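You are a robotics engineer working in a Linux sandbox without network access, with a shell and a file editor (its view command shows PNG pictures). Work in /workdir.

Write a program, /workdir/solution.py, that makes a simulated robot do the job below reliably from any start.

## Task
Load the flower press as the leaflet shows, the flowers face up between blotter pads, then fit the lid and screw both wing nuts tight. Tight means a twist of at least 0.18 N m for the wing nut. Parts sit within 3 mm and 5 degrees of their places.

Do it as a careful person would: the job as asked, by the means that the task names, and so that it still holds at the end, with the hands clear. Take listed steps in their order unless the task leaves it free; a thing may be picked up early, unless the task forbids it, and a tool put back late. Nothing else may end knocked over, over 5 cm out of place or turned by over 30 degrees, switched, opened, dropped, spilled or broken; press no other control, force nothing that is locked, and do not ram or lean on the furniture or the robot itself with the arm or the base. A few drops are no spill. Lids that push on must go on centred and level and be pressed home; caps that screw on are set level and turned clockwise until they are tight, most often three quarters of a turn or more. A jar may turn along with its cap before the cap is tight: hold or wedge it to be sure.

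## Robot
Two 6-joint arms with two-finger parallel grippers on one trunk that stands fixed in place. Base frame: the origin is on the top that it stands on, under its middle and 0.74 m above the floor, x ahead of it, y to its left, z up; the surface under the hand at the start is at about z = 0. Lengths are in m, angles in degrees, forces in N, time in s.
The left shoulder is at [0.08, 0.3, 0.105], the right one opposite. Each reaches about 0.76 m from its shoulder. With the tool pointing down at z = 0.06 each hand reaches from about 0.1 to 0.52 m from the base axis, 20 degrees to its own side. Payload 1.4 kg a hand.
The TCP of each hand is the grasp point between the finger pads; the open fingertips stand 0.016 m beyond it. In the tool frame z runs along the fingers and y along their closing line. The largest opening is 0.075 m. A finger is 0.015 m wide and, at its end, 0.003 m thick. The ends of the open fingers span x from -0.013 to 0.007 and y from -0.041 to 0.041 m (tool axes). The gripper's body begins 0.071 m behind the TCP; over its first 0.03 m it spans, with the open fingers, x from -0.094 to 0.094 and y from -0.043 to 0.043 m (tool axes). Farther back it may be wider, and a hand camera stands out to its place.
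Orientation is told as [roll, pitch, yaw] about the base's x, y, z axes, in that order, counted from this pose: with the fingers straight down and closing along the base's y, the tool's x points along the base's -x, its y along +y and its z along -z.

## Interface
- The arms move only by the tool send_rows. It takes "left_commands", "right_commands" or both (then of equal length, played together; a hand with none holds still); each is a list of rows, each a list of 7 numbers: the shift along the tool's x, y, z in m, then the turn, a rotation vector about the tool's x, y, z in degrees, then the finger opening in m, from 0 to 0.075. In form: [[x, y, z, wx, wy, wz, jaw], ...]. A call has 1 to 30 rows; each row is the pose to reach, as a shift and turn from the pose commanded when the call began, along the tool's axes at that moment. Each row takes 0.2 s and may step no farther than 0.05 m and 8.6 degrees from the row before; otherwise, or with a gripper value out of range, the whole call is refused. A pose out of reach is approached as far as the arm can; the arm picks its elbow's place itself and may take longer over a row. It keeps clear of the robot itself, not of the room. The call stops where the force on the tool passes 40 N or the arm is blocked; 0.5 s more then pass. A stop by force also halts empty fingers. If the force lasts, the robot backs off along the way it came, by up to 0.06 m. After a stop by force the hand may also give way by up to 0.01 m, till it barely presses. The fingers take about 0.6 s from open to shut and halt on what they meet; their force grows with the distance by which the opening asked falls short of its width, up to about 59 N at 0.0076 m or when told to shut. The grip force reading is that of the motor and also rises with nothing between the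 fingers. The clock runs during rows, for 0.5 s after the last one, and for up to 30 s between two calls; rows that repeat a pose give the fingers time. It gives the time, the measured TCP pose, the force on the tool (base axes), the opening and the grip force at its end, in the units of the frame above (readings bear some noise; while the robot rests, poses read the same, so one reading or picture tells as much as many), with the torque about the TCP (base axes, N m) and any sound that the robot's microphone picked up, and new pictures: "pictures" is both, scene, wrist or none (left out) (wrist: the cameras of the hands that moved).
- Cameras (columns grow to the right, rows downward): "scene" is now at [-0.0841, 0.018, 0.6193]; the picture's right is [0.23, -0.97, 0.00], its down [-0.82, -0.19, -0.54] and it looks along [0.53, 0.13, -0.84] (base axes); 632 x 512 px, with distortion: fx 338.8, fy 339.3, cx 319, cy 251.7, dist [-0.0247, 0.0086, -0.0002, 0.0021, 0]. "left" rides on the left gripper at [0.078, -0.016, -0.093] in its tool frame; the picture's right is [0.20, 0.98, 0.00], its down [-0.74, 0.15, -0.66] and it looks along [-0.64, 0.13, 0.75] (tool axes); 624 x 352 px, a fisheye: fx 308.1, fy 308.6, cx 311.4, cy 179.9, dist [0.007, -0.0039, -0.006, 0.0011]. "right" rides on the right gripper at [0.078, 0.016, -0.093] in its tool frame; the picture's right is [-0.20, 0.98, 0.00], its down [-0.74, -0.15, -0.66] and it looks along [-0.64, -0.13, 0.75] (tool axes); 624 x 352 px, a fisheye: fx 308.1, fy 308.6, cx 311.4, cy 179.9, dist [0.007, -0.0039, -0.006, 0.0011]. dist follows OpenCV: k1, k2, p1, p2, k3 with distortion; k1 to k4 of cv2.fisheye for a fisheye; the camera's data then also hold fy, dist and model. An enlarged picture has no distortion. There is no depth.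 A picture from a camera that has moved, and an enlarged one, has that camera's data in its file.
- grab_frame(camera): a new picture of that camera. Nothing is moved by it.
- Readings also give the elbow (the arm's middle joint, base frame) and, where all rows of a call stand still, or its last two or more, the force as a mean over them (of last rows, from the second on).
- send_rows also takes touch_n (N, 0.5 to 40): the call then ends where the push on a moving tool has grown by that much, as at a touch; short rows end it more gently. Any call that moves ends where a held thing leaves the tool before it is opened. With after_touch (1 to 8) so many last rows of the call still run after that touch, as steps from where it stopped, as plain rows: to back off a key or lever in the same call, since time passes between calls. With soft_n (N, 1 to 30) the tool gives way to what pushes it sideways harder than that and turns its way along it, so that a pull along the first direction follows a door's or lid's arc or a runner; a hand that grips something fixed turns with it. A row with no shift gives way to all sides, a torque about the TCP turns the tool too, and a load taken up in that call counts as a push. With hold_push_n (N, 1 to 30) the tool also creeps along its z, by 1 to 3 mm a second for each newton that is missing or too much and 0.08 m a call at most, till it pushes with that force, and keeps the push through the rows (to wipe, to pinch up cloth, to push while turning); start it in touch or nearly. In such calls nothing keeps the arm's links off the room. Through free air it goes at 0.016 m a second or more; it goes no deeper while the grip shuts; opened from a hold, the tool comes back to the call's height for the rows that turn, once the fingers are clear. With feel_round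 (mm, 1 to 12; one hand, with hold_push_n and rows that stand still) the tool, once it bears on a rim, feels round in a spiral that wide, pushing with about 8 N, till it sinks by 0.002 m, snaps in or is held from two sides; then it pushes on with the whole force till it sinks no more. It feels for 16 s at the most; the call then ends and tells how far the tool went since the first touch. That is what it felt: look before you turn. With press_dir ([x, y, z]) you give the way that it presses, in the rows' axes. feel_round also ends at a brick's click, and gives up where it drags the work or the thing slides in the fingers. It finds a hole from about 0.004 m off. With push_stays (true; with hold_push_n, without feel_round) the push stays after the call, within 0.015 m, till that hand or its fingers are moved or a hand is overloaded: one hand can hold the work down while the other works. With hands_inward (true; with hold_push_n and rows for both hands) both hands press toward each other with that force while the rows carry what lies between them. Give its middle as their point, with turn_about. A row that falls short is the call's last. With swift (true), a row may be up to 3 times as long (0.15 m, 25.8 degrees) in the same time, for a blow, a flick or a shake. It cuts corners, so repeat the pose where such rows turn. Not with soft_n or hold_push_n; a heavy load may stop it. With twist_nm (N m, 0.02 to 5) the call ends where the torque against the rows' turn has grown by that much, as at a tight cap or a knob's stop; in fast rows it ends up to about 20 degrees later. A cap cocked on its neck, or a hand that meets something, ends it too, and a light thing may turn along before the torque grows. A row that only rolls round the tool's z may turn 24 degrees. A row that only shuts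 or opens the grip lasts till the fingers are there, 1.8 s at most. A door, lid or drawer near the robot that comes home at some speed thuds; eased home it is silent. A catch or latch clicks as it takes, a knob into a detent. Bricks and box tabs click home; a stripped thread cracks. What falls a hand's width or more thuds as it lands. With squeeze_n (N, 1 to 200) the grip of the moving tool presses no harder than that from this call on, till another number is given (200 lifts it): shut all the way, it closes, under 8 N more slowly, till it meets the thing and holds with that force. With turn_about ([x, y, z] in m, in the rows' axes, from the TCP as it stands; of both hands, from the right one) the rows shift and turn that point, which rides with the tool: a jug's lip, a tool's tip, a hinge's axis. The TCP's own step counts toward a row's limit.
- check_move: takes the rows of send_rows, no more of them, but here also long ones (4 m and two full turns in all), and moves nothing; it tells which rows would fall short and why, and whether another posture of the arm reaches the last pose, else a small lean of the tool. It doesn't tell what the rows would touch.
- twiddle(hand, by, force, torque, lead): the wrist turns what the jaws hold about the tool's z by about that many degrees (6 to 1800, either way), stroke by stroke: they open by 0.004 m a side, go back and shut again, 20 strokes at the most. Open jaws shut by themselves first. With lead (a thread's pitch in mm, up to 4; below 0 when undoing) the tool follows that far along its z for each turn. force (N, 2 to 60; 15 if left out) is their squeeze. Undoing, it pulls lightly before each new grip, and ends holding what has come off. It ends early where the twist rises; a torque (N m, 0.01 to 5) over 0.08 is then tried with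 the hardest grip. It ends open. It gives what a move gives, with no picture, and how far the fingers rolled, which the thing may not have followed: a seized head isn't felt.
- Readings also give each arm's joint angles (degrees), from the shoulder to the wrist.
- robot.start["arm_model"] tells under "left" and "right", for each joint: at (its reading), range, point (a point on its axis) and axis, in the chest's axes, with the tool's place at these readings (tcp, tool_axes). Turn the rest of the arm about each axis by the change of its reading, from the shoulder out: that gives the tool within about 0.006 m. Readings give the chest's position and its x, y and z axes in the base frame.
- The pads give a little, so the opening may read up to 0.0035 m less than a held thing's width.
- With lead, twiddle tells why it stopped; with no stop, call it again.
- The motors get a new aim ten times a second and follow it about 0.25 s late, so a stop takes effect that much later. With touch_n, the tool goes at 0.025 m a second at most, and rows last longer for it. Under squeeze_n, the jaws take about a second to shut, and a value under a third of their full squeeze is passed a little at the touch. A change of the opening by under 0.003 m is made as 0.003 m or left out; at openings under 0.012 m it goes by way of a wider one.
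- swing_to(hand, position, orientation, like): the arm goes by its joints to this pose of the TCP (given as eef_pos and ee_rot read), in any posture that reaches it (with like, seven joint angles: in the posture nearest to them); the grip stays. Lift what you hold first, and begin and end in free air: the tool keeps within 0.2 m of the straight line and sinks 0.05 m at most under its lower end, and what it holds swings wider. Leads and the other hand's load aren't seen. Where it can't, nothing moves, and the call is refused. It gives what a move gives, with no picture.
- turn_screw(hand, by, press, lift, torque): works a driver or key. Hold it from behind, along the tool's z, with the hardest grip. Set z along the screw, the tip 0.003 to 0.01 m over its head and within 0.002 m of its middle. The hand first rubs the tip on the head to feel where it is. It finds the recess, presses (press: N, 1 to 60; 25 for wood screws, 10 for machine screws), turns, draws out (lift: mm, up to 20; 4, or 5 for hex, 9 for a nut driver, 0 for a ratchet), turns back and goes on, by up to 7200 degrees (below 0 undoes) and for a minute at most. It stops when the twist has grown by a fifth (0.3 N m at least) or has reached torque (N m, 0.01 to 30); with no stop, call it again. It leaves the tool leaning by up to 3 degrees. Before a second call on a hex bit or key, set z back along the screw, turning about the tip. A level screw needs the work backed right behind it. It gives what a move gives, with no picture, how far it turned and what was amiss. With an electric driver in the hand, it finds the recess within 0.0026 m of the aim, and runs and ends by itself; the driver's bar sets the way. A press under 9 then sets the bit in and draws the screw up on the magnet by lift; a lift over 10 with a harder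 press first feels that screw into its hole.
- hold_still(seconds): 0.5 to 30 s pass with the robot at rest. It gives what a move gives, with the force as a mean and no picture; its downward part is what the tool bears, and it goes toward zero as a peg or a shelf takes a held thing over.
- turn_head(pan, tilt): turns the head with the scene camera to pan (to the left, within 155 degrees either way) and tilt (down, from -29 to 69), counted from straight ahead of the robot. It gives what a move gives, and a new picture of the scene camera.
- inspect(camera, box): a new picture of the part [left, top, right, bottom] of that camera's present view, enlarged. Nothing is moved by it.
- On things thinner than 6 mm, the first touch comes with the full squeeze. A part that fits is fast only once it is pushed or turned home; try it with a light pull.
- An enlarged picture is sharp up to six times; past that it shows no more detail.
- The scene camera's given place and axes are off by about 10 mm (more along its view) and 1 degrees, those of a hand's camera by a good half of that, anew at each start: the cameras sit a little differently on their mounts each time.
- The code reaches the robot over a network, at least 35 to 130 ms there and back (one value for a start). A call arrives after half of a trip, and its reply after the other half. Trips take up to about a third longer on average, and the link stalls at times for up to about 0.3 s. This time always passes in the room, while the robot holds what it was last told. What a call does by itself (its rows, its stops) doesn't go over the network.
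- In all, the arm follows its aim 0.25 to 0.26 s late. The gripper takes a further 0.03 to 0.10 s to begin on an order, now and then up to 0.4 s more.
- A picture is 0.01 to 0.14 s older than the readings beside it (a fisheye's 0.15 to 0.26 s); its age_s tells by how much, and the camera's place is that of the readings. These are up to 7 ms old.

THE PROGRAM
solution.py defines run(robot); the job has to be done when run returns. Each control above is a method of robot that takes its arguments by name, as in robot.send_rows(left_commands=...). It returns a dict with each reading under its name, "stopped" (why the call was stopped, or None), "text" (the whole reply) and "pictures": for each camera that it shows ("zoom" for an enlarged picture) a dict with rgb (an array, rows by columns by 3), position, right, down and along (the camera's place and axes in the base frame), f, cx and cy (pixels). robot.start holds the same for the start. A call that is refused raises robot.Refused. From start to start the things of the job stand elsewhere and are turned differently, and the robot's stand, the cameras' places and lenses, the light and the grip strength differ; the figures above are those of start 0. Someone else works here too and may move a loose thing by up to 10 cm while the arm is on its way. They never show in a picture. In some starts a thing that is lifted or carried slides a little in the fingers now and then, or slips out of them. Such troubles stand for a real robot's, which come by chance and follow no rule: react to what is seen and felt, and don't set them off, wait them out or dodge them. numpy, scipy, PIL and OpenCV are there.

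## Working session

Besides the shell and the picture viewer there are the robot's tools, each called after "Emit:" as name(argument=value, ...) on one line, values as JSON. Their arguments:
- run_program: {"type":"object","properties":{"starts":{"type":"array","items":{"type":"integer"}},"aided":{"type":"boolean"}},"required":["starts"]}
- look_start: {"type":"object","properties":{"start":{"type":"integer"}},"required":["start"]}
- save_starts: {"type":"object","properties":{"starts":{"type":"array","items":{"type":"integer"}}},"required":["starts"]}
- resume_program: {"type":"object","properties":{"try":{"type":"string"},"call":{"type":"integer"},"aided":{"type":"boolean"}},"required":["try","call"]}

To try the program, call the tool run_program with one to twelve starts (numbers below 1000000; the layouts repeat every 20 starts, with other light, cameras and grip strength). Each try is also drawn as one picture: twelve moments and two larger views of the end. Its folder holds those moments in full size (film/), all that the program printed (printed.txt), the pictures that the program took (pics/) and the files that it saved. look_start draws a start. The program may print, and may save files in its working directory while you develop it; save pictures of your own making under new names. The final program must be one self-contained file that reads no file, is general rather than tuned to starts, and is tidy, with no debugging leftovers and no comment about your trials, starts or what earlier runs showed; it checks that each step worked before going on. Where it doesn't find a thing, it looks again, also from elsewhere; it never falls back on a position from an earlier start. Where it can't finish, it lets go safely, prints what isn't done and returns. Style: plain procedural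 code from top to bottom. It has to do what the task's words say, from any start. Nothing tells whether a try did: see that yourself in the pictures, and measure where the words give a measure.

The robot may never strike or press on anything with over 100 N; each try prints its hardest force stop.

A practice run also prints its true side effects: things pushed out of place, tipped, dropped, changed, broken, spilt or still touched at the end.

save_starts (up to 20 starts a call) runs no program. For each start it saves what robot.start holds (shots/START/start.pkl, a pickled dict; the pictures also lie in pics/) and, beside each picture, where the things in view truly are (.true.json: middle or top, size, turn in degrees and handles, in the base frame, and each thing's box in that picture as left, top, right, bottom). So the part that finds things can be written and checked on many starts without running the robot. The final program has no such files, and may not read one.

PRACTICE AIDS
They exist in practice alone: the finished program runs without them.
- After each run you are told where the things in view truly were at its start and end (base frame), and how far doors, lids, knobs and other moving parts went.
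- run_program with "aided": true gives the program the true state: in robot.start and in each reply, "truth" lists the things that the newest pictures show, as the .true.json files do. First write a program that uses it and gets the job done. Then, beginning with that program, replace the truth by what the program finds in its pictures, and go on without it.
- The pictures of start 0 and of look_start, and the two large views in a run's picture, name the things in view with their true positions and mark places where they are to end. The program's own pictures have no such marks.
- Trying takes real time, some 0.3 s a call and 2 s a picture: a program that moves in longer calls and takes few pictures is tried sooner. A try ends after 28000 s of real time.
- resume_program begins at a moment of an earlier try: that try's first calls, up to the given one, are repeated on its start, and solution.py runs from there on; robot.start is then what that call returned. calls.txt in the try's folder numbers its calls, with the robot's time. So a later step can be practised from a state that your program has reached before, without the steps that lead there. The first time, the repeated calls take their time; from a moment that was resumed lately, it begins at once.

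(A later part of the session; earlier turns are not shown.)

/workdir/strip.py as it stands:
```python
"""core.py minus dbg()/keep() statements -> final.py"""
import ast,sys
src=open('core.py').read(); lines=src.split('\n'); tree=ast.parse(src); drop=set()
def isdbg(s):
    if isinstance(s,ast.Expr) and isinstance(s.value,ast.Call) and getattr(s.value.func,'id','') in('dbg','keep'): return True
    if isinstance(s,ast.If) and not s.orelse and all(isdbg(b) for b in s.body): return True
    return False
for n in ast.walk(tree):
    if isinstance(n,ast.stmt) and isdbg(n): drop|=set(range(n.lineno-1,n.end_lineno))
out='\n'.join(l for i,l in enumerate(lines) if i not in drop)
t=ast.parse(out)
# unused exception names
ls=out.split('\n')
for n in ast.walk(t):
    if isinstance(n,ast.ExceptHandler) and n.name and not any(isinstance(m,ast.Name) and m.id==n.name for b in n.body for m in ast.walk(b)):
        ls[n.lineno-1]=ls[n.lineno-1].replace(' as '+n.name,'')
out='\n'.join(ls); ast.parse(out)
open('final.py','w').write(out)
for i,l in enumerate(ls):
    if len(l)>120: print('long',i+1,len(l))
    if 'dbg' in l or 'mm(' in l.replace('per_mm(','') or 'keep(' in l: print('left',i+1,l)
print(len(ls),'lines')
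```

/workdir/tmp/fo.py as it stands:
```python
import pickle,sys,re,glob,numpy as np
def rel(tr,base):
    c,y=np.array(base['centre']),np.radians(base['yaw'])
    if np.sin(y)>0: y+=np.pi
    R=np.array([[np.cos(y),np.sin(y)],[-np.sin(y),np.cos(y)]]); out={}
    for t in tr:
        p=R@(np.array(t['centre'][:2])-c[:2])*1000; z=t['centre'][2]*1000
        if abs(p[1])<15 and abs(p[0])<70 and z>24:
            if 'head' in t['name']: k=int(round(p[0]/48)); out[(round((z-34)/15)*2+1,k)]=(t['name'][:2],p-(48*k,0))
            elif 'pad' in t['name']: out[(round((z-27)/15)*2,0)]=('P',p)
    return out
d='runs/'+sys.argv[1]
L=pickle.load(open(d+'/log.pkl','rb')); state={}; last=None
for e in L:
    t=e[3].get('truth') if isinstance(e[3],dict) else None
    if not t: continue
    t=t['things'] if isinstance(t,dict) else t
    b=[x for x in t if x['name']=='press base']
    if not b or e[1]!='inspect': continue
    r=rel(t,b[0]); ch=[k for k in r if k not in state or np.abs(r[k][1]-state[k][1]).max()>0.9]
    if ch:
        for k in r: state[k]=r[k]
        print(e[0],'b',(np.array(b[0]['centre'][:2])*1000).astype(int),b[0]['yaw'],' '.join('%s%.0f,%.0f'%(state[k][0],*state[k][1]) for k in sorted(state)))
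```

```bash
cd /workdir; cat src/60_slabs.py; cat tmp/epilogue.py; cat mkdev.sh
```

```text
# ---------------------------------------------------------------- the press, its pads and its lid

NEAR = (0.004, 0.004, 0.001, 0.3 * DEG, 0.3 * DEG, 2 * DEG)
ON_TOP = (0.003, 0.003, 0.003, 2 * DEG, 2 * DEG, 2 * DEG)
HELD = (0.006, 0.006, 0.004, 6 * DEG, 6 * DEG, 4 * DEG)


def set_press(T):
    """Notes the base's pose, with its x the way the left hand faces when it works there."""
    way = azimuth(job.left, T[:2, 3]) - 20 * DEG
    job.press = level(*T[:2, 3], RESTING_TOP["base"], way + wrap(heading(T) - way, np.pi))
    job.bolts = np.vstack([np.linspace(apply(job.press, (side * BOLT_X, 0, 0)), bolt_tip(side), 13)
                           for side in (-1, 1)])


def stack_top():
    return RESTING_TOP["base"] + job.stack


def find_press():
    """Looks for a press that has been moved, by the slab on its top."""
    for look in lookouts():
        loose = [T for poses in job.slabs.values() for T in poses]
        for fit in find_slabs(look, job.top_kind, 2, loose, stack_top(), 0.45):
            if abs(fit.T[2, 3] - stack_top()) < 0.012:
                set_press(fit.T)
                park(job.right)
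                return
    raise Trouble("the press was not found")


def look_at_press():
    """Finds the base anew with the left hand's camera, and gives the view."""
    arm = job.left
    park(job.right)
    for _ in attempts(3, "the press could not be made out"):
        goal = hand_over(apply(job.press, (-0.073, -0.02, 0)), job.travel_z - TIP, heading(job.press) + 11 * DEG)
        travel(arm, leaned(arm, goal, 30 * DEG) if reach(arm, goal) is None else goal, exact=True, jaw=OPEN)
        view = hand_view(arm, apply(job.press, box_corners(0.115, 0.05, -0.015, 0.075)))
        keep("press", view, T=job.press, stack=job.stack)
        rim = Bag(**vars(view))
        if job.stack:
            hide(rim, apply(job.press, box_corners(0.1, 0.028, 0, job.stack + FLOWER_H)), 4)
        for side in job.nuts_on:
            hide(rim, apply(job.press, box_corners(0.017, 0.017, job.stack, job.stack + 0.028) + (side * BOLT_X, 0, 0)))
        for spread, searches in ((NEAR, SEARCH), (3 * np.array(NEAR), WIDE_SEARCH)):
            fit = fit_slab(rim, "base", job.press, spread, searches, bolts_from=job.stack)
            dbg("press %.2f" % fit.share, fit.count, mm(gap(fit.T, job.press)))
            if fit.share > 0.7 and fit.count > 30:
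                set_press(fit.T)
                return view
        find_press()


def next_slab(kind):
    """The pose of the loose pad or lid that is to go on next."""
    if not job.slabs[kind]:
        for look in lookouts():
            job.slabs[kind] = [fit.T for fit in find_slabs(look, kind, 1, [job.press])]
            if job.slabs[kind]:
                break
        else:
            raise Trouble("the %s was not found" % kind)
        park(job.right)
    job.slabs[kind].sort(key=lambda T: -T[0, 3])
    return job.slabs[kind].pop(0)


def over_press(kind, hold, underside):
    """The tool's pose that holds the slab level and true to the bolts, with its underside at a height."""
    T = level(*job.press[:2, 3], underside + SLAB[kind][2], heading(job.press))
    return T @ level(0, 0, 0, 0 if hold[0, 0] < 0 else np.pi) @ inverse(hold)


def slab_grip(kind, T):
    """The pose in which the left hand best takes a resting slab across its width."""
    arm, points, options = job.left, obstacles(), []
    floor = BOARD_TOP if T[2, 3] - SLAB[kind][2] > 0.004 else 0.0
    slope = np.arcsin(T[2, 0]) * (tilt(T) > 2 * DEG)
    for yaw, sense in ((heading(T), 1), (heading(T) + np.pi, -1)):
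        for shift in np.arange(-0.04, 0.041, 0.01):
            for lean in np.array([0, 7, 14, 21]) * DEG:
                place = apply(T, (shift, 0, 0))
                tip_z = max(place[2] - (0.0075 if kind == "pad" else 0.0095), floor + 0.0015)
                grip = hand_over(place, tip_z, yaw, lean + sense * slope)
                hover, down = (over_press(kind, inverse(grip) @ T, z) for z in (BOLT_TOP + 0.018, stack_top()))
                cost = (20 * abs(shift) + 3 * lean + 0.1 * abs(wrap(yaw - heading(job.press)))
                        + crowding(arm, grip, OPEN, points) + crowding(arm, down, OPEN, job.bolts)
                        + 10 * (reach(arm, hover) is None))
                options.append(Bag(T=grip, cost=cost))
    grip = first_in_reach(arm, options, 4 * DEG)
    if grip is None:
        raise Mishap("the %s lies out of reach" % kind)
    dbg("grip cost %.1f" % grip.cost, mm(apply(inverse(T), grip.T[:3, 3])), "tilt %.0f yaw %.0f" % (tilt(grip.T) / DEG, facing(grip.T) / DEG))
    return grip.T


def holds_slab(kind):
    return job.left.jaw == 0 and abs(job.left.width - 2 * SLAB[kind][1] + 0.001) < 0.004


def take_slab(kind, T):
    """Picks up a pad or the lid; gives its pose in the hand and the pose in which it was taken."""
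    arm, grip = job.left, slab_grip(kind, T)
    for looks in range(3):
        travel(arm, above(arm, grip, 0.035), exact=True, jaw=OPEN)
        view = hand_view(arm, apply(T, box_corners(0.11, 0.04, -0.005, 0.005)))
        fit = search_slab(view, kind, T, LOOSE)
        keep("take_" + kind, view, T0=T, T=fit.T)
        dbg("take", kind, "%.2f" % fit.share, fit.count, mm(gap(fit.T, T)))
        if fit.share < 0.65:
            raise Mishap("the %s is no longer where it was" % kind)
        T, grip = fit.T, slab_grip(kind, fit.T)
        if np.linalg.norm(gap(grip, tool(arm))[3:]) < 20 * DEG:
            break
    approach(arm, grip, 0.0012, 0.016, span=0.04)
    set_jaw(arm, 0.0, squeeze_n=25)
    dbg("width", arm.width, arm.reply["left_grasp_force"])
    if not holds_slab(kind):
        raise Mishap("the %s was not gripped" % kind)
    return inverse(tool(arm)) @ T, tool(arm)


def slab_in_hand(kind, hold):
    """Looks how the held slab sits in the hand now."""
    arm, tip = job.left, pose(p=(0, 0, TIP - 0.004))
    if not holds_slab(kind):
        raise Mishap("the %s slipped out" % kind)
    view, fits = hand_view(arm, apply(tool(arm) @ hold, box_corners(0.115, 0.035, -0.015, 0.015))), []
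    for shift, pitch in ((0, 0), (0, 9), (0, -9), (0.012, 0), (-0.012, 0), (0, 18), (0, -18)):
        slid = nudged(tip, np.array([shift, 0, 0, 0, pitch * DEG, 0])) @ inverse(tip)
        fits.append(fit_slab(view, kind, tool(arm) @ slid @ hold, HELD, WIDE_SEARCH))
        if fits[-1].share > 0.8:
            break
    fit = max(fits, key=lambda fit: fit.share)
    keep("held_" + kind, view, T0=tool(arm) @ hold, T=fit.T)
    dbg("held", kind, "%.2f" % fit.share, fit.count, len(fits), mm(gap(fit.T, tool(arm) @ hold)))
    if fit.share < 0.6:
        raise Mishap("the %s has slid in the hand" % kind)
    return inverse(tool(arm)) @ fit.T


def swing_over(goal, **options):
    """Carries a held slab to a pose above the bolts; a wide turn is made well clear of the leaflet."""
    arm = job.left
    here, via = tool(arm), np.r_[arm.points[0][:2] + (0.25, 0.02), TRAVEL_Z + 0.004]
    way = way_up(arm, here, via[2])
    if abs(wrap(facing(here) - facing(goal))) > 45 * DEG:
        way += in_reach(arm, [pose(here[:3, :3], via), pose(goal[:3, :3], via)])
    move(arm, way + way_up(arm, goal, TRAVEL_Z)[::-1] + [goal], 0.025, **options)


def fit_over_bolts(kind, hold):
    """Carries the held slab to the press, threads it on both bolts and sets it down."""
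    arm = job.left
    swing_over(above(arm, over_press(kind, hold, BOLT_TOP + 0.003), 0.011), exact=True)
    for attempt in range(6):
        hold = slab_in_hand(kind, hold)
        aside = np.r_[ring(0.0012 * (attempt > 1), 0, 4)[attempt % 4], 0, 0, 0]
        approach(arm, nudged(over_press(kind, hold, BOLT_TOP + 0.003), aside), 0.0005, 0.009, hold[:3, 3], BOLT_X)
        move(arm, [raised(tool(arm), -0.012)], 0.003)
        dbg("first", mm(gap(over_press(kind, hold, BOLT_TOP - 0.009) @ hold, tool(arm) @ hold)))
        hold = slab_in_hand(kind, hold)
        if apply(tool(arm) @ hold, [(x, 0, -SLAB[kind][2]) for x in (-BOLT_X, BOLT_X)])[:, 2].max() < BOLT_TOP - 0.004:
            break
        dbg("MISSED")
        keep("scene_miss", scene_view(apply(job.press, box_corners(0.125, 0.06, -0.02, 0.08))), T=tool(arm) @ hold, press=job.press)
        again = above(arm, over_press(kind, hold, BOLT_TOP + 0.003), 0.011)
        move(arm, [raised(tool(arm), 0.015), again], 0.005, exact=True)
    else:
        raise Mishap("the %s would not go over the bolts" % kind)
    bed = job.top + (0.002 if job.stack == 0 else 0.0008 + FLOWER_H * bool(job.layer))
    move(arm, [raised(tool(arm), over_press(kind, hold, bed)[2, 3] - tool(arm)[2, 3])], 0.005)
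    dbg("down", mm(gap(over_press(kind, hold, bed) @ hold, tool(arm) @ hold)))
    set_jaw(arm, 0.07)
    move(arm, [raised(tool(arm), 0.015)], 0.005)


def put_back(kind, grip):
    """Takes a slab that is still in the hand back to where it was picked up."""
    try:
        if holds_slab(kind):
            swing_over(raised(grip, 0.02))
            move(job.left, [raised(grip, 0.003)], 0.005)
    except Mishap:
        pass


def fit_top(view, kind):
    """Fits the slab on top of the stack. The lid's edges do not show against the base, nor behind a nut."""
    top, view = raised(job.press, job.stack), Bag(**vars(view))
    if kind == "lid":
        face = covered(view, [box_corners(0.1, 0.024, -0.001, 0)], top)
        view.clear = view.clear * (face | ~covered(view, [box_corners(0.108, 0.043, -0.015, 0)], job.press))
        for x in (-BOLT_X, BOLT_X):
            hide(view, apply(top, np.vstack([ring(0.017, 0.02, 12), ring(0.012, 0, 12)]) + (x, 0, 0)))
    return fit_slab(view, kind, top, ON_TOP, holes=False)


def slab_is_on(kind):
    """Looks whether a new slab lies true on the stack, and notes it if so."""
    below = job.stack
    job.stack += SLAB[kind][2] + FLOWER_H * bool(job.layer)
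    fit = fit_top(look_at_press(), kind)
    off = gap(fit.T, raised(job.press, job.stack))
    dbg("on top", kind, "%.2f" % fit.share, fit.count, mm(off))
    if fit.share < 0.7 or np.abs(off[:2]).max() > 0.004 or abs(off[2]) > 0.004 or tilt(fit.T) > 3 * DEG:
        job.stack = below
        return False
    job.top, job.top_kind, job.layer = fit.T[2, 3], kind, []
    return True


def add_slab(kind):
    """Puts a pad or the lid on the stack."""
    colour = job.layer and job.layer[0].kind
    for attempt in attempts(6, "the %s could not be fitted" % kind):
        grip = None
        try:
            if attempt and colour:
                add_flowers(colour)
            elif attempt or job.stack == 0:
                look_at_press()
            hold, grip = take_slab(kind, next_slab(kind))
            fit_over_bolts(kind, hold)
        except Mishap as mishap:
            dbg("MISHAP", mishap)
            keep("scene_mishap", scene_view(box_corners(0.2, 0.3, 0, 0.02) + (0.33, 0.2, 0)))
            if grip is not None:
                put_back(kind, grip)
            back_off(job.left)
        if grip is not None and slab_is_on(kind):
            return




# ---------------------------------------------------------------- development log
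import os, pickle, time, traceback
_T0, _F, _NV = time.time(), [None], [0]
class Rec:
    def __init__(s,robot):
        s.r=robot; s.start=robot.start; s.Refused=robot.Refused; s.n=0; s.log=[]
    def __getattr__(s,name):
        f=getattr(s.r,name)
        def g(**kw):
            r=f(**kw); s.n+=1
            s.log.append((s.n,name,kw,{k:v for k,v in r.items() if k not in('pictures','text')}))
            if r.get('stopped'): dbg('!! call',s.n,name,r.get('stopped'))
            return r
        return g
def dbg(*a):
    if _F[0] is None: _F[0]=open('dbg.txt','a')
    print('[%d %ds]'%(getattr(getattr(job,'robot',None),'n',0),time.time()-_T0),*a,file=_F[0],flush=True)
def checkpoint(name):
    pickle.dump((job.robot.n,{k:v for k,v in vars(job).items() if k!='robot'}),open('ck_%s.pkl'%name,'wb')); dbg('CHECKPOINT',name)
def keep(tag,view,**kw):
    os.makedirs('views',exist_ok=True); _NV[0]+=1
    d={k:v for k,v in vars(view).items() if k in('lens','T')}; d['rgb']=(view.rgb-4).astype(np.uint8); d['clear']=view.clear>0.5
    d['tint']=(float(np.log(view.rgb[0,0,0]/view.rgb[0,0,1])-view.red[0,0]),float(np.log(view.rgb[0,0,1]/view.rgb[0,0,2])-view.yellow[0,0]))
    pickle.dump((d,kw),open('views/%04d_%03d_%s.pkl'%(job.robot.n,_NV[0],tag),'wb'))
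def mm(g): return (np.asarray(g)*np.r_[[1000]*3,[1/DEG]*3][:len(g)]).round(2)
def _spy(name,fn):
    f=globals()[name]
    def g(*a,**k):
        r=f(*a,**k); fn(r,*a,**k); return r
    globals()[name]=g
_spy('take_stock',lambda r:(dbg('misfit',np.sort(job.misfit)[-6:].round(1),'median %.1f'%np.median(job.misfit)),checkpoint('cal')))
_spy('add_slab',lambda r,kind:checkpoint('%s%d'%(kind,round(job.stack*1000))))
_spy('add_flowers',lambda r,colour:checkpoint('%s_%d'%(colour,job.robot.n)))
_sd=screw_down
def screw_down(side,z):
    dbg('SCREW',side,'%.1f'%(z*1000)); _sd(side,z); checkpoint('nut_%d'%job.robot.n)
_run=run
def run(robot):
    np.set_printoptions(precision=4,suppress=True,linewidth=200)
    R=Rec(robot)
    try: _run(R)
    except Exception: dbg(traceback.format_exc()); print(traceback.format_exc()[-300:])
    pickle.dump(R.log,open('log.pkl','wb')); dbg('end cpu',time.process_time())
#!/bin/sh
./build.sh && cat core.py tmp/epilogue.py > solution.py && python3 -c "import ast;ast.parse(open('solution.py').read())" && python3 lint.py
```

```bash
cd /workdir; ./mkdev.sh; python3 strip.py; cat tmp/fo3.py; cat src/80_nuts.py
```

```text
unused: ['run']
long lines: []
2318 lines
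import pickle,sys,glob,numpy as np
exec(open('tmp/fo.py').read().split("d='runs/'")[0])
for d in sorted(glob.glob('runs/%s_*'%sys.argv[1])):
    L=pickle.load(open(d+'/log.pkl','rb')); hist={}; tl=[]; on=None
    for e in L:
        t=e[3].get('truth') if isinstance(e[3],dict) else None
        if not t: continue
        t=t['things'] if isinstance(t,dict) else t
        b=[x for x in t if x['name']=='press base']; lid=[x for x in t if 'lid' in x['name']]
        if not b or not lid: continue
        if on is None and .075<lid[0]['centre'][2]<.083: on=e[0]
        if on is None: continue
        if lid[0].get('tilt',0)>2: tl.append((e[0],lid[0]['tilt']))
        for k,v in rel(t,b[0]).items(): hist.setdefault(k,[]).append(v[1])
    f=lambda sl:' '.join('%.1f'%np.linalg.norm(np.mean(hist[k][sl],0)) for k in sorted(hist) if k[0]%2 and k[0]<6)
    print(d[-7:],'lid on',on,'| first',f(slice(0,8)),'| last',f(slice(-25,None)),'| pads',' '.join('%.1f'%np.linalg.norm(np.mean(hist[k][-25:],0)) for k in sorted(hist) if k[0]%2==0),'| tilt',len(tl),tl[:2])
# ---------------------------------------------------------------- wing nuts

PITCH, BOLT_END_R, CHAMFER, CLEARANCE = 0.001, 0.002, 0.0018, 0.00045
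NUT_LEAN, FLAT = 12 * DEG, 22.5 * DEG
NUT_TILTS = np.array([0, 90, 121]) * DEG
NUT_LOOSE = (0.006, 0.006, 0.003, 5 * DEG, 5 * DEG, 15 * DEG)
STANDING = (0.006, 0.006, 0.0003, 1 * DEG, 1 * DEG, 15 * DEG)
NUT_HELD = (0.002, 0.002, 0.001, 4 * DEG, 4 * DEG, 4 * DEG)
THREADED = (0.004, 0.004, 0.0005, 1 * DEG, 1 * DEG, 15 * DEG)
STIFFNESS = 80.0
BEARERS = np.array([False, True, True, False, False, False])
# The wrist's reading at the twist asked for, its own friction included.
TIGHT = 0.18 + 0.12


def nut_view(arm, place):
    return hand_view(arm, box_corners(0.03, 0.03, -0.015, 0.022) + place)


def see_nut(view, T, spread, **options):
    fit = fit_nut(view, T, spread, **options)
    keep("nut", view, T0=T, T=fit.T)
    dbg("nut %.2f %.2f" % (fit.cover, fit.snug), mm(gap(fit.T, T)), mm(fit.T[:3, 3]), "yaw %.0f" % (heading(fit.T) / DEG))
    if fit.cover < 0.8 or fit.snug < 0.6:
        raise Mishap("the nut is not where it was")
    return fit.T


def see_loose_nut(arm, place):
    """Fits a nut that stands, or lies on its side, near a place."""
    view, floors = nut_view(arm, place), (BOARD_TOP, 0.0)
    near = spots(view, "brass", place, (0.025, 0.025), place[2] + 0.007, 0.009, 0.2)
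    place = np.r_[near[0].p[:2], place[2]] if near else place
    T = see_nut(view, pose(p=place), NUT_LOOSE, floors=floors, tilts=NUT_TILTS)
    z = min(floors, key=lambda z: abs(z - T[2, 3]))
    if T[2, 2] > np.cos(5 * DEG) and abs(z - T[2, 3]) < 0.004:
        T = see_nut(view, level(*T[:2, 3], z, heading(T)), STANDING)
    return T


def is_lying(T):
    return T[2, 2] < 0.7


def nut_grip(arm, nut, T):
    """The way in which a hand takes a nut: best by its hub; a lying one by its wing tips, with a far lean."""
    if is_lying(T):
        place, back = apply(T, 0.0145 * UP), np.arctan2(-T[1, 2], -T[0, 2])
        tip_z = apply(T, np.vstack(nut_parts()))[:, 2].min() + 0.0008
        ways = [(back, SCOOP_LEAN, 0), (back + np.pi, -0.85 * SCOOP_LEAN, 0.5)]
    else:
        place, tip_z = T[:3, 3], T[2, 3] + 0.0015
        ways = [(heading(T) + quarter * 90 * DEG, lean, 2 * (quarter % 2) + 3 * abs(lean - NUT_LEAN))
                for quarter in range(4) for lean in np.arange(0, 25, 4) * DEG]
    points, options = obstacles(nut), []
    for yaw, lean, cost in ways:
        grip = hand_over(place, tip_z, yaw, lean)
        cost += 0.1 * abs(wrap(yaw - azimuth(arm, place))) + 2 * (arm is job.right) + 0.6 * failures_at(place, arm.name)
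        options.append(Bag(T=grip, arm=arm, cost=cost + crowding(arm, grip, NUT_JAW, points)))
    return first_in_reach(arm, options, 4 * DEG)


def take_nut(nut):
    """Picks up a nut; gives the hand that holds it and its pose in that hand."""
    T, arm = level(*nut.p[:2], BOARD_TOP, azimuth(job.left, nut.p)), None
    for looks in range(5):
        grips = [nut_grip(hand, nut, T) for hand in job.arms]
        grip = min(filter(None, grips), key=lambda grip: grip.cost, default=None)
        if grip is None:
            raise Mishap("the nut lies out of reach")
        if grip.arm is arm and (looks == 4 or np.linalg.norm(gap(grip.T, tool(arm))[3:]) < 12 * DEG):
            break
        arm = grip.arm
        park(job.right if arm is job.left else job.left)
        travel(arm, above(arm, grip.T, 0.03), None if apart(tool(arm)[:3, 3], nut.p) > 0.05 else 0.08,
               exact=True, jaw=NUT_JAW)
        T = see_loose_nut(arm, np.r_[T[:2, 3], BOARD_TOP])
    dbg("grip", arm.name, "cost %.1f lean %.0f" % (grip.cost, tilt(grip.T) / DEG))
    approach(arm, grip.T, 0.0008, 0.014)
    grip_nut(arm)
    forget(nut)
    return arm, nut_in_hand(arm, T)


def grip_nut(arm):
    width = set_jaw(arm, 0.0, squeeze_n=200)
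    dbg("width", width)
    if min(abs(width - 2 * HUB_R + 0.001), abs(width - 0.0322)) > 0.0025:
        raise Mishap("the nut was not gripped")


def nut_in_hand(arm, T):
    """The pose in the hand of a nut that the fingers have centred."""
    hold = inverse(tool(arm)) @ T
    hold[1, 3] = 0
    return hold


def turned(T, place, angle):
    """The pose turned about the upright through a place."""
    R = spin(angle * UP)
    return pose(R @ T[:3, :3], place + R @ (T[:3, 3] - place))


def arc(T, place, angle, drift=np.zeros(3), step=7 * DEG):
    """Poses that turn the tool about the upright through a place, which drifts meanwhile."""
    count = int(abs(angle) / step) + 1
    return [nudged(turned(T, place, share * angle), np.r_[share * drift, 0, 0, 0])
            for share in np.arange(1, count + 1) / count]


def see_bolt(view, tip):
    """Where the tip of a bolt truly is, by its steel against the lid; None if it does not show."""
    away = unit((tip - view.T[:3, 3]) * [1, 1, 0])
    end = oval((0, 0, 0), BOLT_END_R, BOLT_END_R, 30, RED_ENDS, True)
    edges = [straight(-0.007 * UP, -0.002 * UP, side * np.cross(away, UP), RED_ENDS, 0.0005, -BOLT_R)
             for side in (-1, 1)]
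    fit = fit_shape(view, pose(p=tip), np.vstack(edges + [end[unit(end[:, :3]) @ away > 0.6]]),
                    (0.003, 0.003, 1e-5, 1e-3, 1e-3, 1e-3), WIDE_SEARCH)
    dbg("bolt %.2f" % fit.share, fit.count, mm(fit.T[:3, 3] - tip))
    return fit.T[:3, 3] if fit.share > 0.6 and fit.count > 17 else None


def sinking(offset):
    """How far a nut that is off the middle of a bolt sinks before it rests on the chamfer."""
    return CHAMFER * np.clip(1 - (offset - CLEARANCE) / (BOLT_R - BOLT_END_R), 0, 1)


def set_nut_on(side, hold):
    """Lowers the held nut on to a bolt till it finds the thread; gives its pose in the hand.

    The depth at which a try ends tells how far off it was, and so where to aim next.
    """
    arm, tip = job.left, bolt_tip(side)

    def over(place, turn):
        T = pose(p=place + 0.0012 * UP) @ inverse(hold)
        return turned(T, place, azimuth(arm, tip) + turn - facing(T))

    turn = next((turn for turn in np.arange(90, 0, -10) * DEG
                 if reach(arm, raised(over(tip, turn), 0.014), 4 * DEG) is not None), 0)
    travel(arm, above(arm, over(tip, turn), 0.013), step=0.025, exact=True)
    shifts = ground_grid((0, 0), 0.0025, 0.0025, 0, 0.0001)
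    belief, low, off = np.exp(-0.5 * (shifts ** 2).sum(-1) / 0.0006 ** 2), None, np.zeros(3)
    for _ in range(12):
        view = nut_view(arm, (tool(arm) @ hold)[:3, 3])
        hold, seen = inverse(tool(arm)) @ see_nut(view, tool(arm) @ hold, NUT_HELD), see_bolt(view, tip)
        if seen is None and low is None:
            raise Mishap("the bolt is not where it was")
        if seen is None and off[2] < -0.7 * CHAMFER:
            # The bolt has come up with the nut, which had caught the thread after all.
            move(arm, [low], 0.003)
            return hold
        tip = tip if seen is None else seen
        aim = tip + shifts.reshape(-1, 3)[cv2.GaussianBlur(belief, (0, 0), 3).argmax()]
        approach(arm, over(aim, turn), 0.0004, 0.009, hold[:3, 3], 0.005)
        move(arm, [raised(tool(arm), -0.007)], 0.002)
        low = tool(arm)
        dbg("sunk", mm((low @ hold)[:3, 3] - tip), "aim", mm(aim - tip), arm.reply["left_contact_force"])
        fit = fit_nut(nut_view(arm, tip), low @ hold, NUT_HELD)
        hold = inverse(low) @ fit.T if fit.cover > 0.8 else hold
        off = (low @ hold)[:3, 3] - tip
        dbg("   seen %.2f" % fit.cover, mm(off))
        if off[2] < -CHAMFER - 0.0004 and arm.width > 0.008:
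            return hold
        offset = np.linalg.norm((shifts - off)[..., :2], axis=-1)
        belief *= 0.05 + np.exp(-0.5 * ((off[2] + sinking(offset)) / 0.0006) ** 2)
        belief *= 0.1 + ramp(offset, 0.0002, 0.0007)
        move(arm, [raised(low, 0.008), above(arm, over(tip, turn), 0.013)], 0.004, exact=True)
    raise Mishap("the nut would not go on to its bolt")


def start_nut(side):
    """Fetches a nut and starts it on a bolt, or first stands it where the left hand can take its hub."""
    nut = find_thing("nut")
    try:
        arm, hold = take_nut(nut)
        if is_lying(tool(arm) @ hold):
            tip_over(arm, -1.3 * SCOOP_LEAN * np.sign(lean_of(tool(arm))), 0.016)
        elif arm is job.right or arm.width > 0.02:
            twist, way = heading(tool(arm) @ hold) - facing(tool(arm)), azimuth(job.left, next(free_places())[0])
            put_aside(arm, lambda yaw: abs(wrap(yaw + twist - way, np.pi)))
        else:
            hold = set_nut_on(side, hold)
            T = tool(arm) @ hold
            job.nuts_on[side] = Bag(T=T, home=T[:3, 3], z=T[2, 3], grip_z=0.002, stiff=False, tight=False, missed=0)
            return hold
    except Mishap as mishap:
        dbg("MISHAP", mishap)
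        job.failures += [(nut.p, arm.name) for arm in job.arms if not arm.parked]
        forget(nut)
        for arm in job.arms:
            if not arm.parked:
                put_aside(arm)
    return None


def bearing_down(arm, force):
    """By how much shoulder and elbow must be commanded on for the hand to press down with a force."""
    T, places, axes = chain(arm, posture(arm))
    torque = -force * BEARERS * jacobian(T[:3, 3], places, axes)[2]
    return torque / STIFFNESS + lag_along(arm, np.sign(torque))


def turn_nut(nut, hold):
    """Turns the held nut clockwise as far as the arm can, or till it is tight, and lets it go.

    Near the lid the hand bears down, so that the press does not turn along.
    """
    arm, close = job.left, nut.z < job.top + (0.003 if nut.stiff else 0.0012)
    T, place = tool(arm), (tool(arm) @ hold)[:3, 3]
    angle = max(wrap(facing(T) - azimuth(arm, place)) + 90 * DEG, 25 * DEG)
    while angle > 0 and reach(arm, turned(T, place, -angle), 3 * DEG) is None:
        angle -= 3 * DEG
    drift = np.r_[(nut.home - place)[:2], -0.0005 - PITCH * angle / (2 * np.pi)]
    path = [posture_for(arm, goal) for goal in arc(T, place, -angle, drift, (5 if close else 7) * DEG)]
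    commands, motor, _ = commands_for(arm, path)
    if close:
        down = arm.motor + bearing_down(arm, 7)
        commands = [np.where(BEARERS, down + q - posture(arm), command) for q, command in zip(path, commands)]
        play(arm, [down] * 2)
    free = send(arm, commands + [commands[-1]] * 2 + [motor + lag_along(arm, 0)], twist_nm=0.09)
    dbg("turned", free, "%.0f" % (angle / DEG), "z %.1f" % (nut.z * 1000), arm.width, arm.reply["left_contact_force"], arm.reply["left_wrist_torque"], mm(apply(tool(arm), (0, 0, TIP))))
    nut.stiff = not free
    if nut.stiff:
        arm.command = read_pose(arm.reply, arm.name)
        nut.tight = close and wind_up(hold)
    nut.z -= PITCH * ((facing(T) - facing(tool(arm)) + 0.5) % (2 * np.pi) - 0.5) / (2 * np.pi)
    nut.T = level(*(tool(arm) @ hold)[:2, 3], nut.z, heading(tool(arm) @ hold))
    set_jaw(arm, WING_JAW)
    get_in_step(arm)


def wind_up(hold):
    """Bears down and winds the wrist up against the held nut in small steps; tells whether it got tight."""
    arm = job.left
    T, place, q0 = tool(arm), (tool(arm) @ hold)[:3, 3], posture(arm)
    down, lead, twists = arm.motor + bearing_down(arm, 8), 3.5 * DEG, [0.0, 0.0]
    play(arm, [down] * 3)
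    while len(twists) < 16 and twists[-1] < TIGHT + 0.14 and min(twists[-2:]) < TIGHT + 0.03:
        q = reach(arm, turned(T, place, wrap(facing(tool(arm)) - facing(T)) - lead), 1.5 * DEG)
        if q is None:
            break
        play(arm, [down + q - q0] * 4)
        dbg("   push %.1f" % (lead / DEG), "yaw %.1f" % (facing(tool(arm)) / DEG), arm.width, arm.reply["left_contact_force"], arm.reply["left_wrist_torque"], mm(apply(tool(arm), (0, 0, TIP))))
        twists.append(arm.reply["left_wrist_torque"][2])
        lead = min(lead + 0.5 * DEG, 5.5 * DEG)
    play(arm, [arm.motor + lag_along(arm, 0)] * 2)
    return twists[-1] >= TIGHT + 0.14 or min(twists[-2:]) >= TIGHT + 0.03


def grip_for_stroke(nut):
    """The pose, on two flats of the nut's eight-sided hub, from which the hand can turn farthest clockwise."""
    arm, place = job.left, nut.T[:3, 3]
    way, tip_z = azimuth(arm, place), max(nut.z, job.top - 0.0015) + nut.grip_z
    turns = wrap(heading(nut.T) + np.array([-FLAT, FLAT]) - way - 15 * DEG, np.pi) + 15 * DEG
    for turn in sorted(turns, reverse=True):
        grip = hand_over(place, tip_z, way + turn, NUT_LEAN)
        if reach(arm, raised(grip, 0.003), 2.5 * DEG) is not None:
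            return grip
    raise Mishap("the nut lies out of reach")


def grip_on_bolt(nut):
    """Turns the open hand back round a nut and grips its hub; gives the nut's pose in the hand."""
    arm, tips = job.left, pose(p=(0, 0, TIP))
    for looks in range(5):
        place, grip = nut.T[:3, 3], grip_for_stroke(nut)
        miss = np.abs(gap(grip @ tips, tool(arm) @ tips))
        dbg("   miss", mm(miss), "turn %.0f" % (wrap(facing(grip) - azimuth(arm, place)) / DEG))
        if looks and np.all(miss < np.array([0.002, 0.002, 0.001, 0.05, 0.05, 0.12]) * (0.8 + 0.2 * looks)):
            break
        back = wrap(facing(tool(arm)) - azimuth(arm, place)) - wrap(facing(grip) - azimuth(arm, place))
        move(arm, in_reach(arm, arc(raised(grip, 0.003), place, back))[::-1] + [grip], exact=True, jaw=WING_JAW)
        nut.T = see_nut(nut_view(arm, place), level(*place[:2], nut.z, heading(nut.T)), THREADED, floors=[nut.z])
    try:
        grip_nut(arm)
    except Mishap:
        nut.grip_z = max(0.0, nut.grip_z - 0.0008)
        raise
    return nut_in_hand(arm, nut.T)


def go_to_nut(side):
    """Brings the open hand down round a nut that sits on its bolt."""
    arm, nut, tip = job.left, job.nuts_on[side], bolt_tip(side)
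    travel(arm, hand_over(tip, nut.z + 0.022, azimuth(arm, tip), NUT_LEAN), exact=True, jaw=WING_JAW)
    try:
        nut.T = see_nut(nut_view(arm, tip), level(*tip[:2], nut.z, 0), THREADED, floors=[nut.z])
    except Mishap:
        nut.missed += 1
        if nut.missed > 1:
            del job.nuts_on[side]
        raise
    nut.home, nut.missed = nut.T[:3, 3], 0
    move(arm, [hand_over(nut.home, nut.z + 0.007, azimuth(arm, tip), NUT_LEAN)], 0.008)


def leave_nut(place):
    """Lifts the open hand off a nut, facing outward, as it reaches highest so."""
    arm = job.left
    T = raised(tool(arm), 0.005)
    way = arc(T, place, wrap(azimuth(arm, place) - facing(T)))
    move(arm, in_reach(arm, way) + way_up(arm, way[-1], job.travel_z))


def screw_down(side, z):
    """Works the nut of one bolt down to a height, or till it is tight; fetches it first if need be."""
    for attempt in attempts(10, "a wing nut could not be screwed down"):
        try:
            if attempt:
                look_at_press()
            if side in job.nuts_on:
                go_to_nut(side)
            else:
                job.wanted["nut"] = 2 - len(job.nuts_on)
                hold = start_nut(side)
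                if hold is None:
                    continue
                turn_nut(job.nuts_on[side], hold)
            nut = job.nuts_on[side]
            for _ in attempts(40, "a wing nut is stuck on its bolt"):
                if nut.tight or nut.z < z:
                    return leave_nut(nut.T[:3, 3])
                turn_nut(nut, grip_on_bolt(nut))
        except Mishap as mishap:
            dbg("MISHAP", mishap)
            if job.left.jaw == 0:
                set_jaw(job.left, WING_JAW)
            back_off(job.left)


def lid_slope():
    """Looks at the press; gives by how much the lid stands higher at one bolt than at the other."""
    fit = fit_top(look_at_press(), "lid")
    dbg("lid %.2f" % fit.share, mm(gap(fit.T, raised(job.press, job.stack))), "slope %.2f" % (2000 * BOLT_X * fit.T[2, 0]))
    return 2 * BOLT_X * fit.T[2, 0] * (fit.share > 0.6)


def add_nuts():
    """Screws both nuts down by turns, so that the lid stays level on the flowers, till both are tight."""
    job.travel_z, nuts, slopes = 0.14, job.nuts_on, []
    for side in (1, -1):
        slopes.append(lid_slope())
        screw_down(side, max(job.top, stack_top()) + 0.003)
    for _ in attempts(40, "a wing nut turns on without getting tight"):
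        slopes.append(lid_slope())
        rise, loose = slopes[-1] - np.median(slopes[:5]), [end for end in nuts if not nuts[end].tight]
        highest = max(loose, key=lambda end: nuts[end].z)
        if abs(rise) < 0.001 and nuts[highest].z > job.top + 0.001:
            side = highest
        else:
            side = max(loose, key=lambda end: end * rise + 0.001 * (end != side))
        dbg("ROUND", side, "rise %.2f" % (rise * 1000))
        screw_down(side, nuts[side].z - 0.0003)
        if all(nut.tight for nut in nuts.values()):
            return
```

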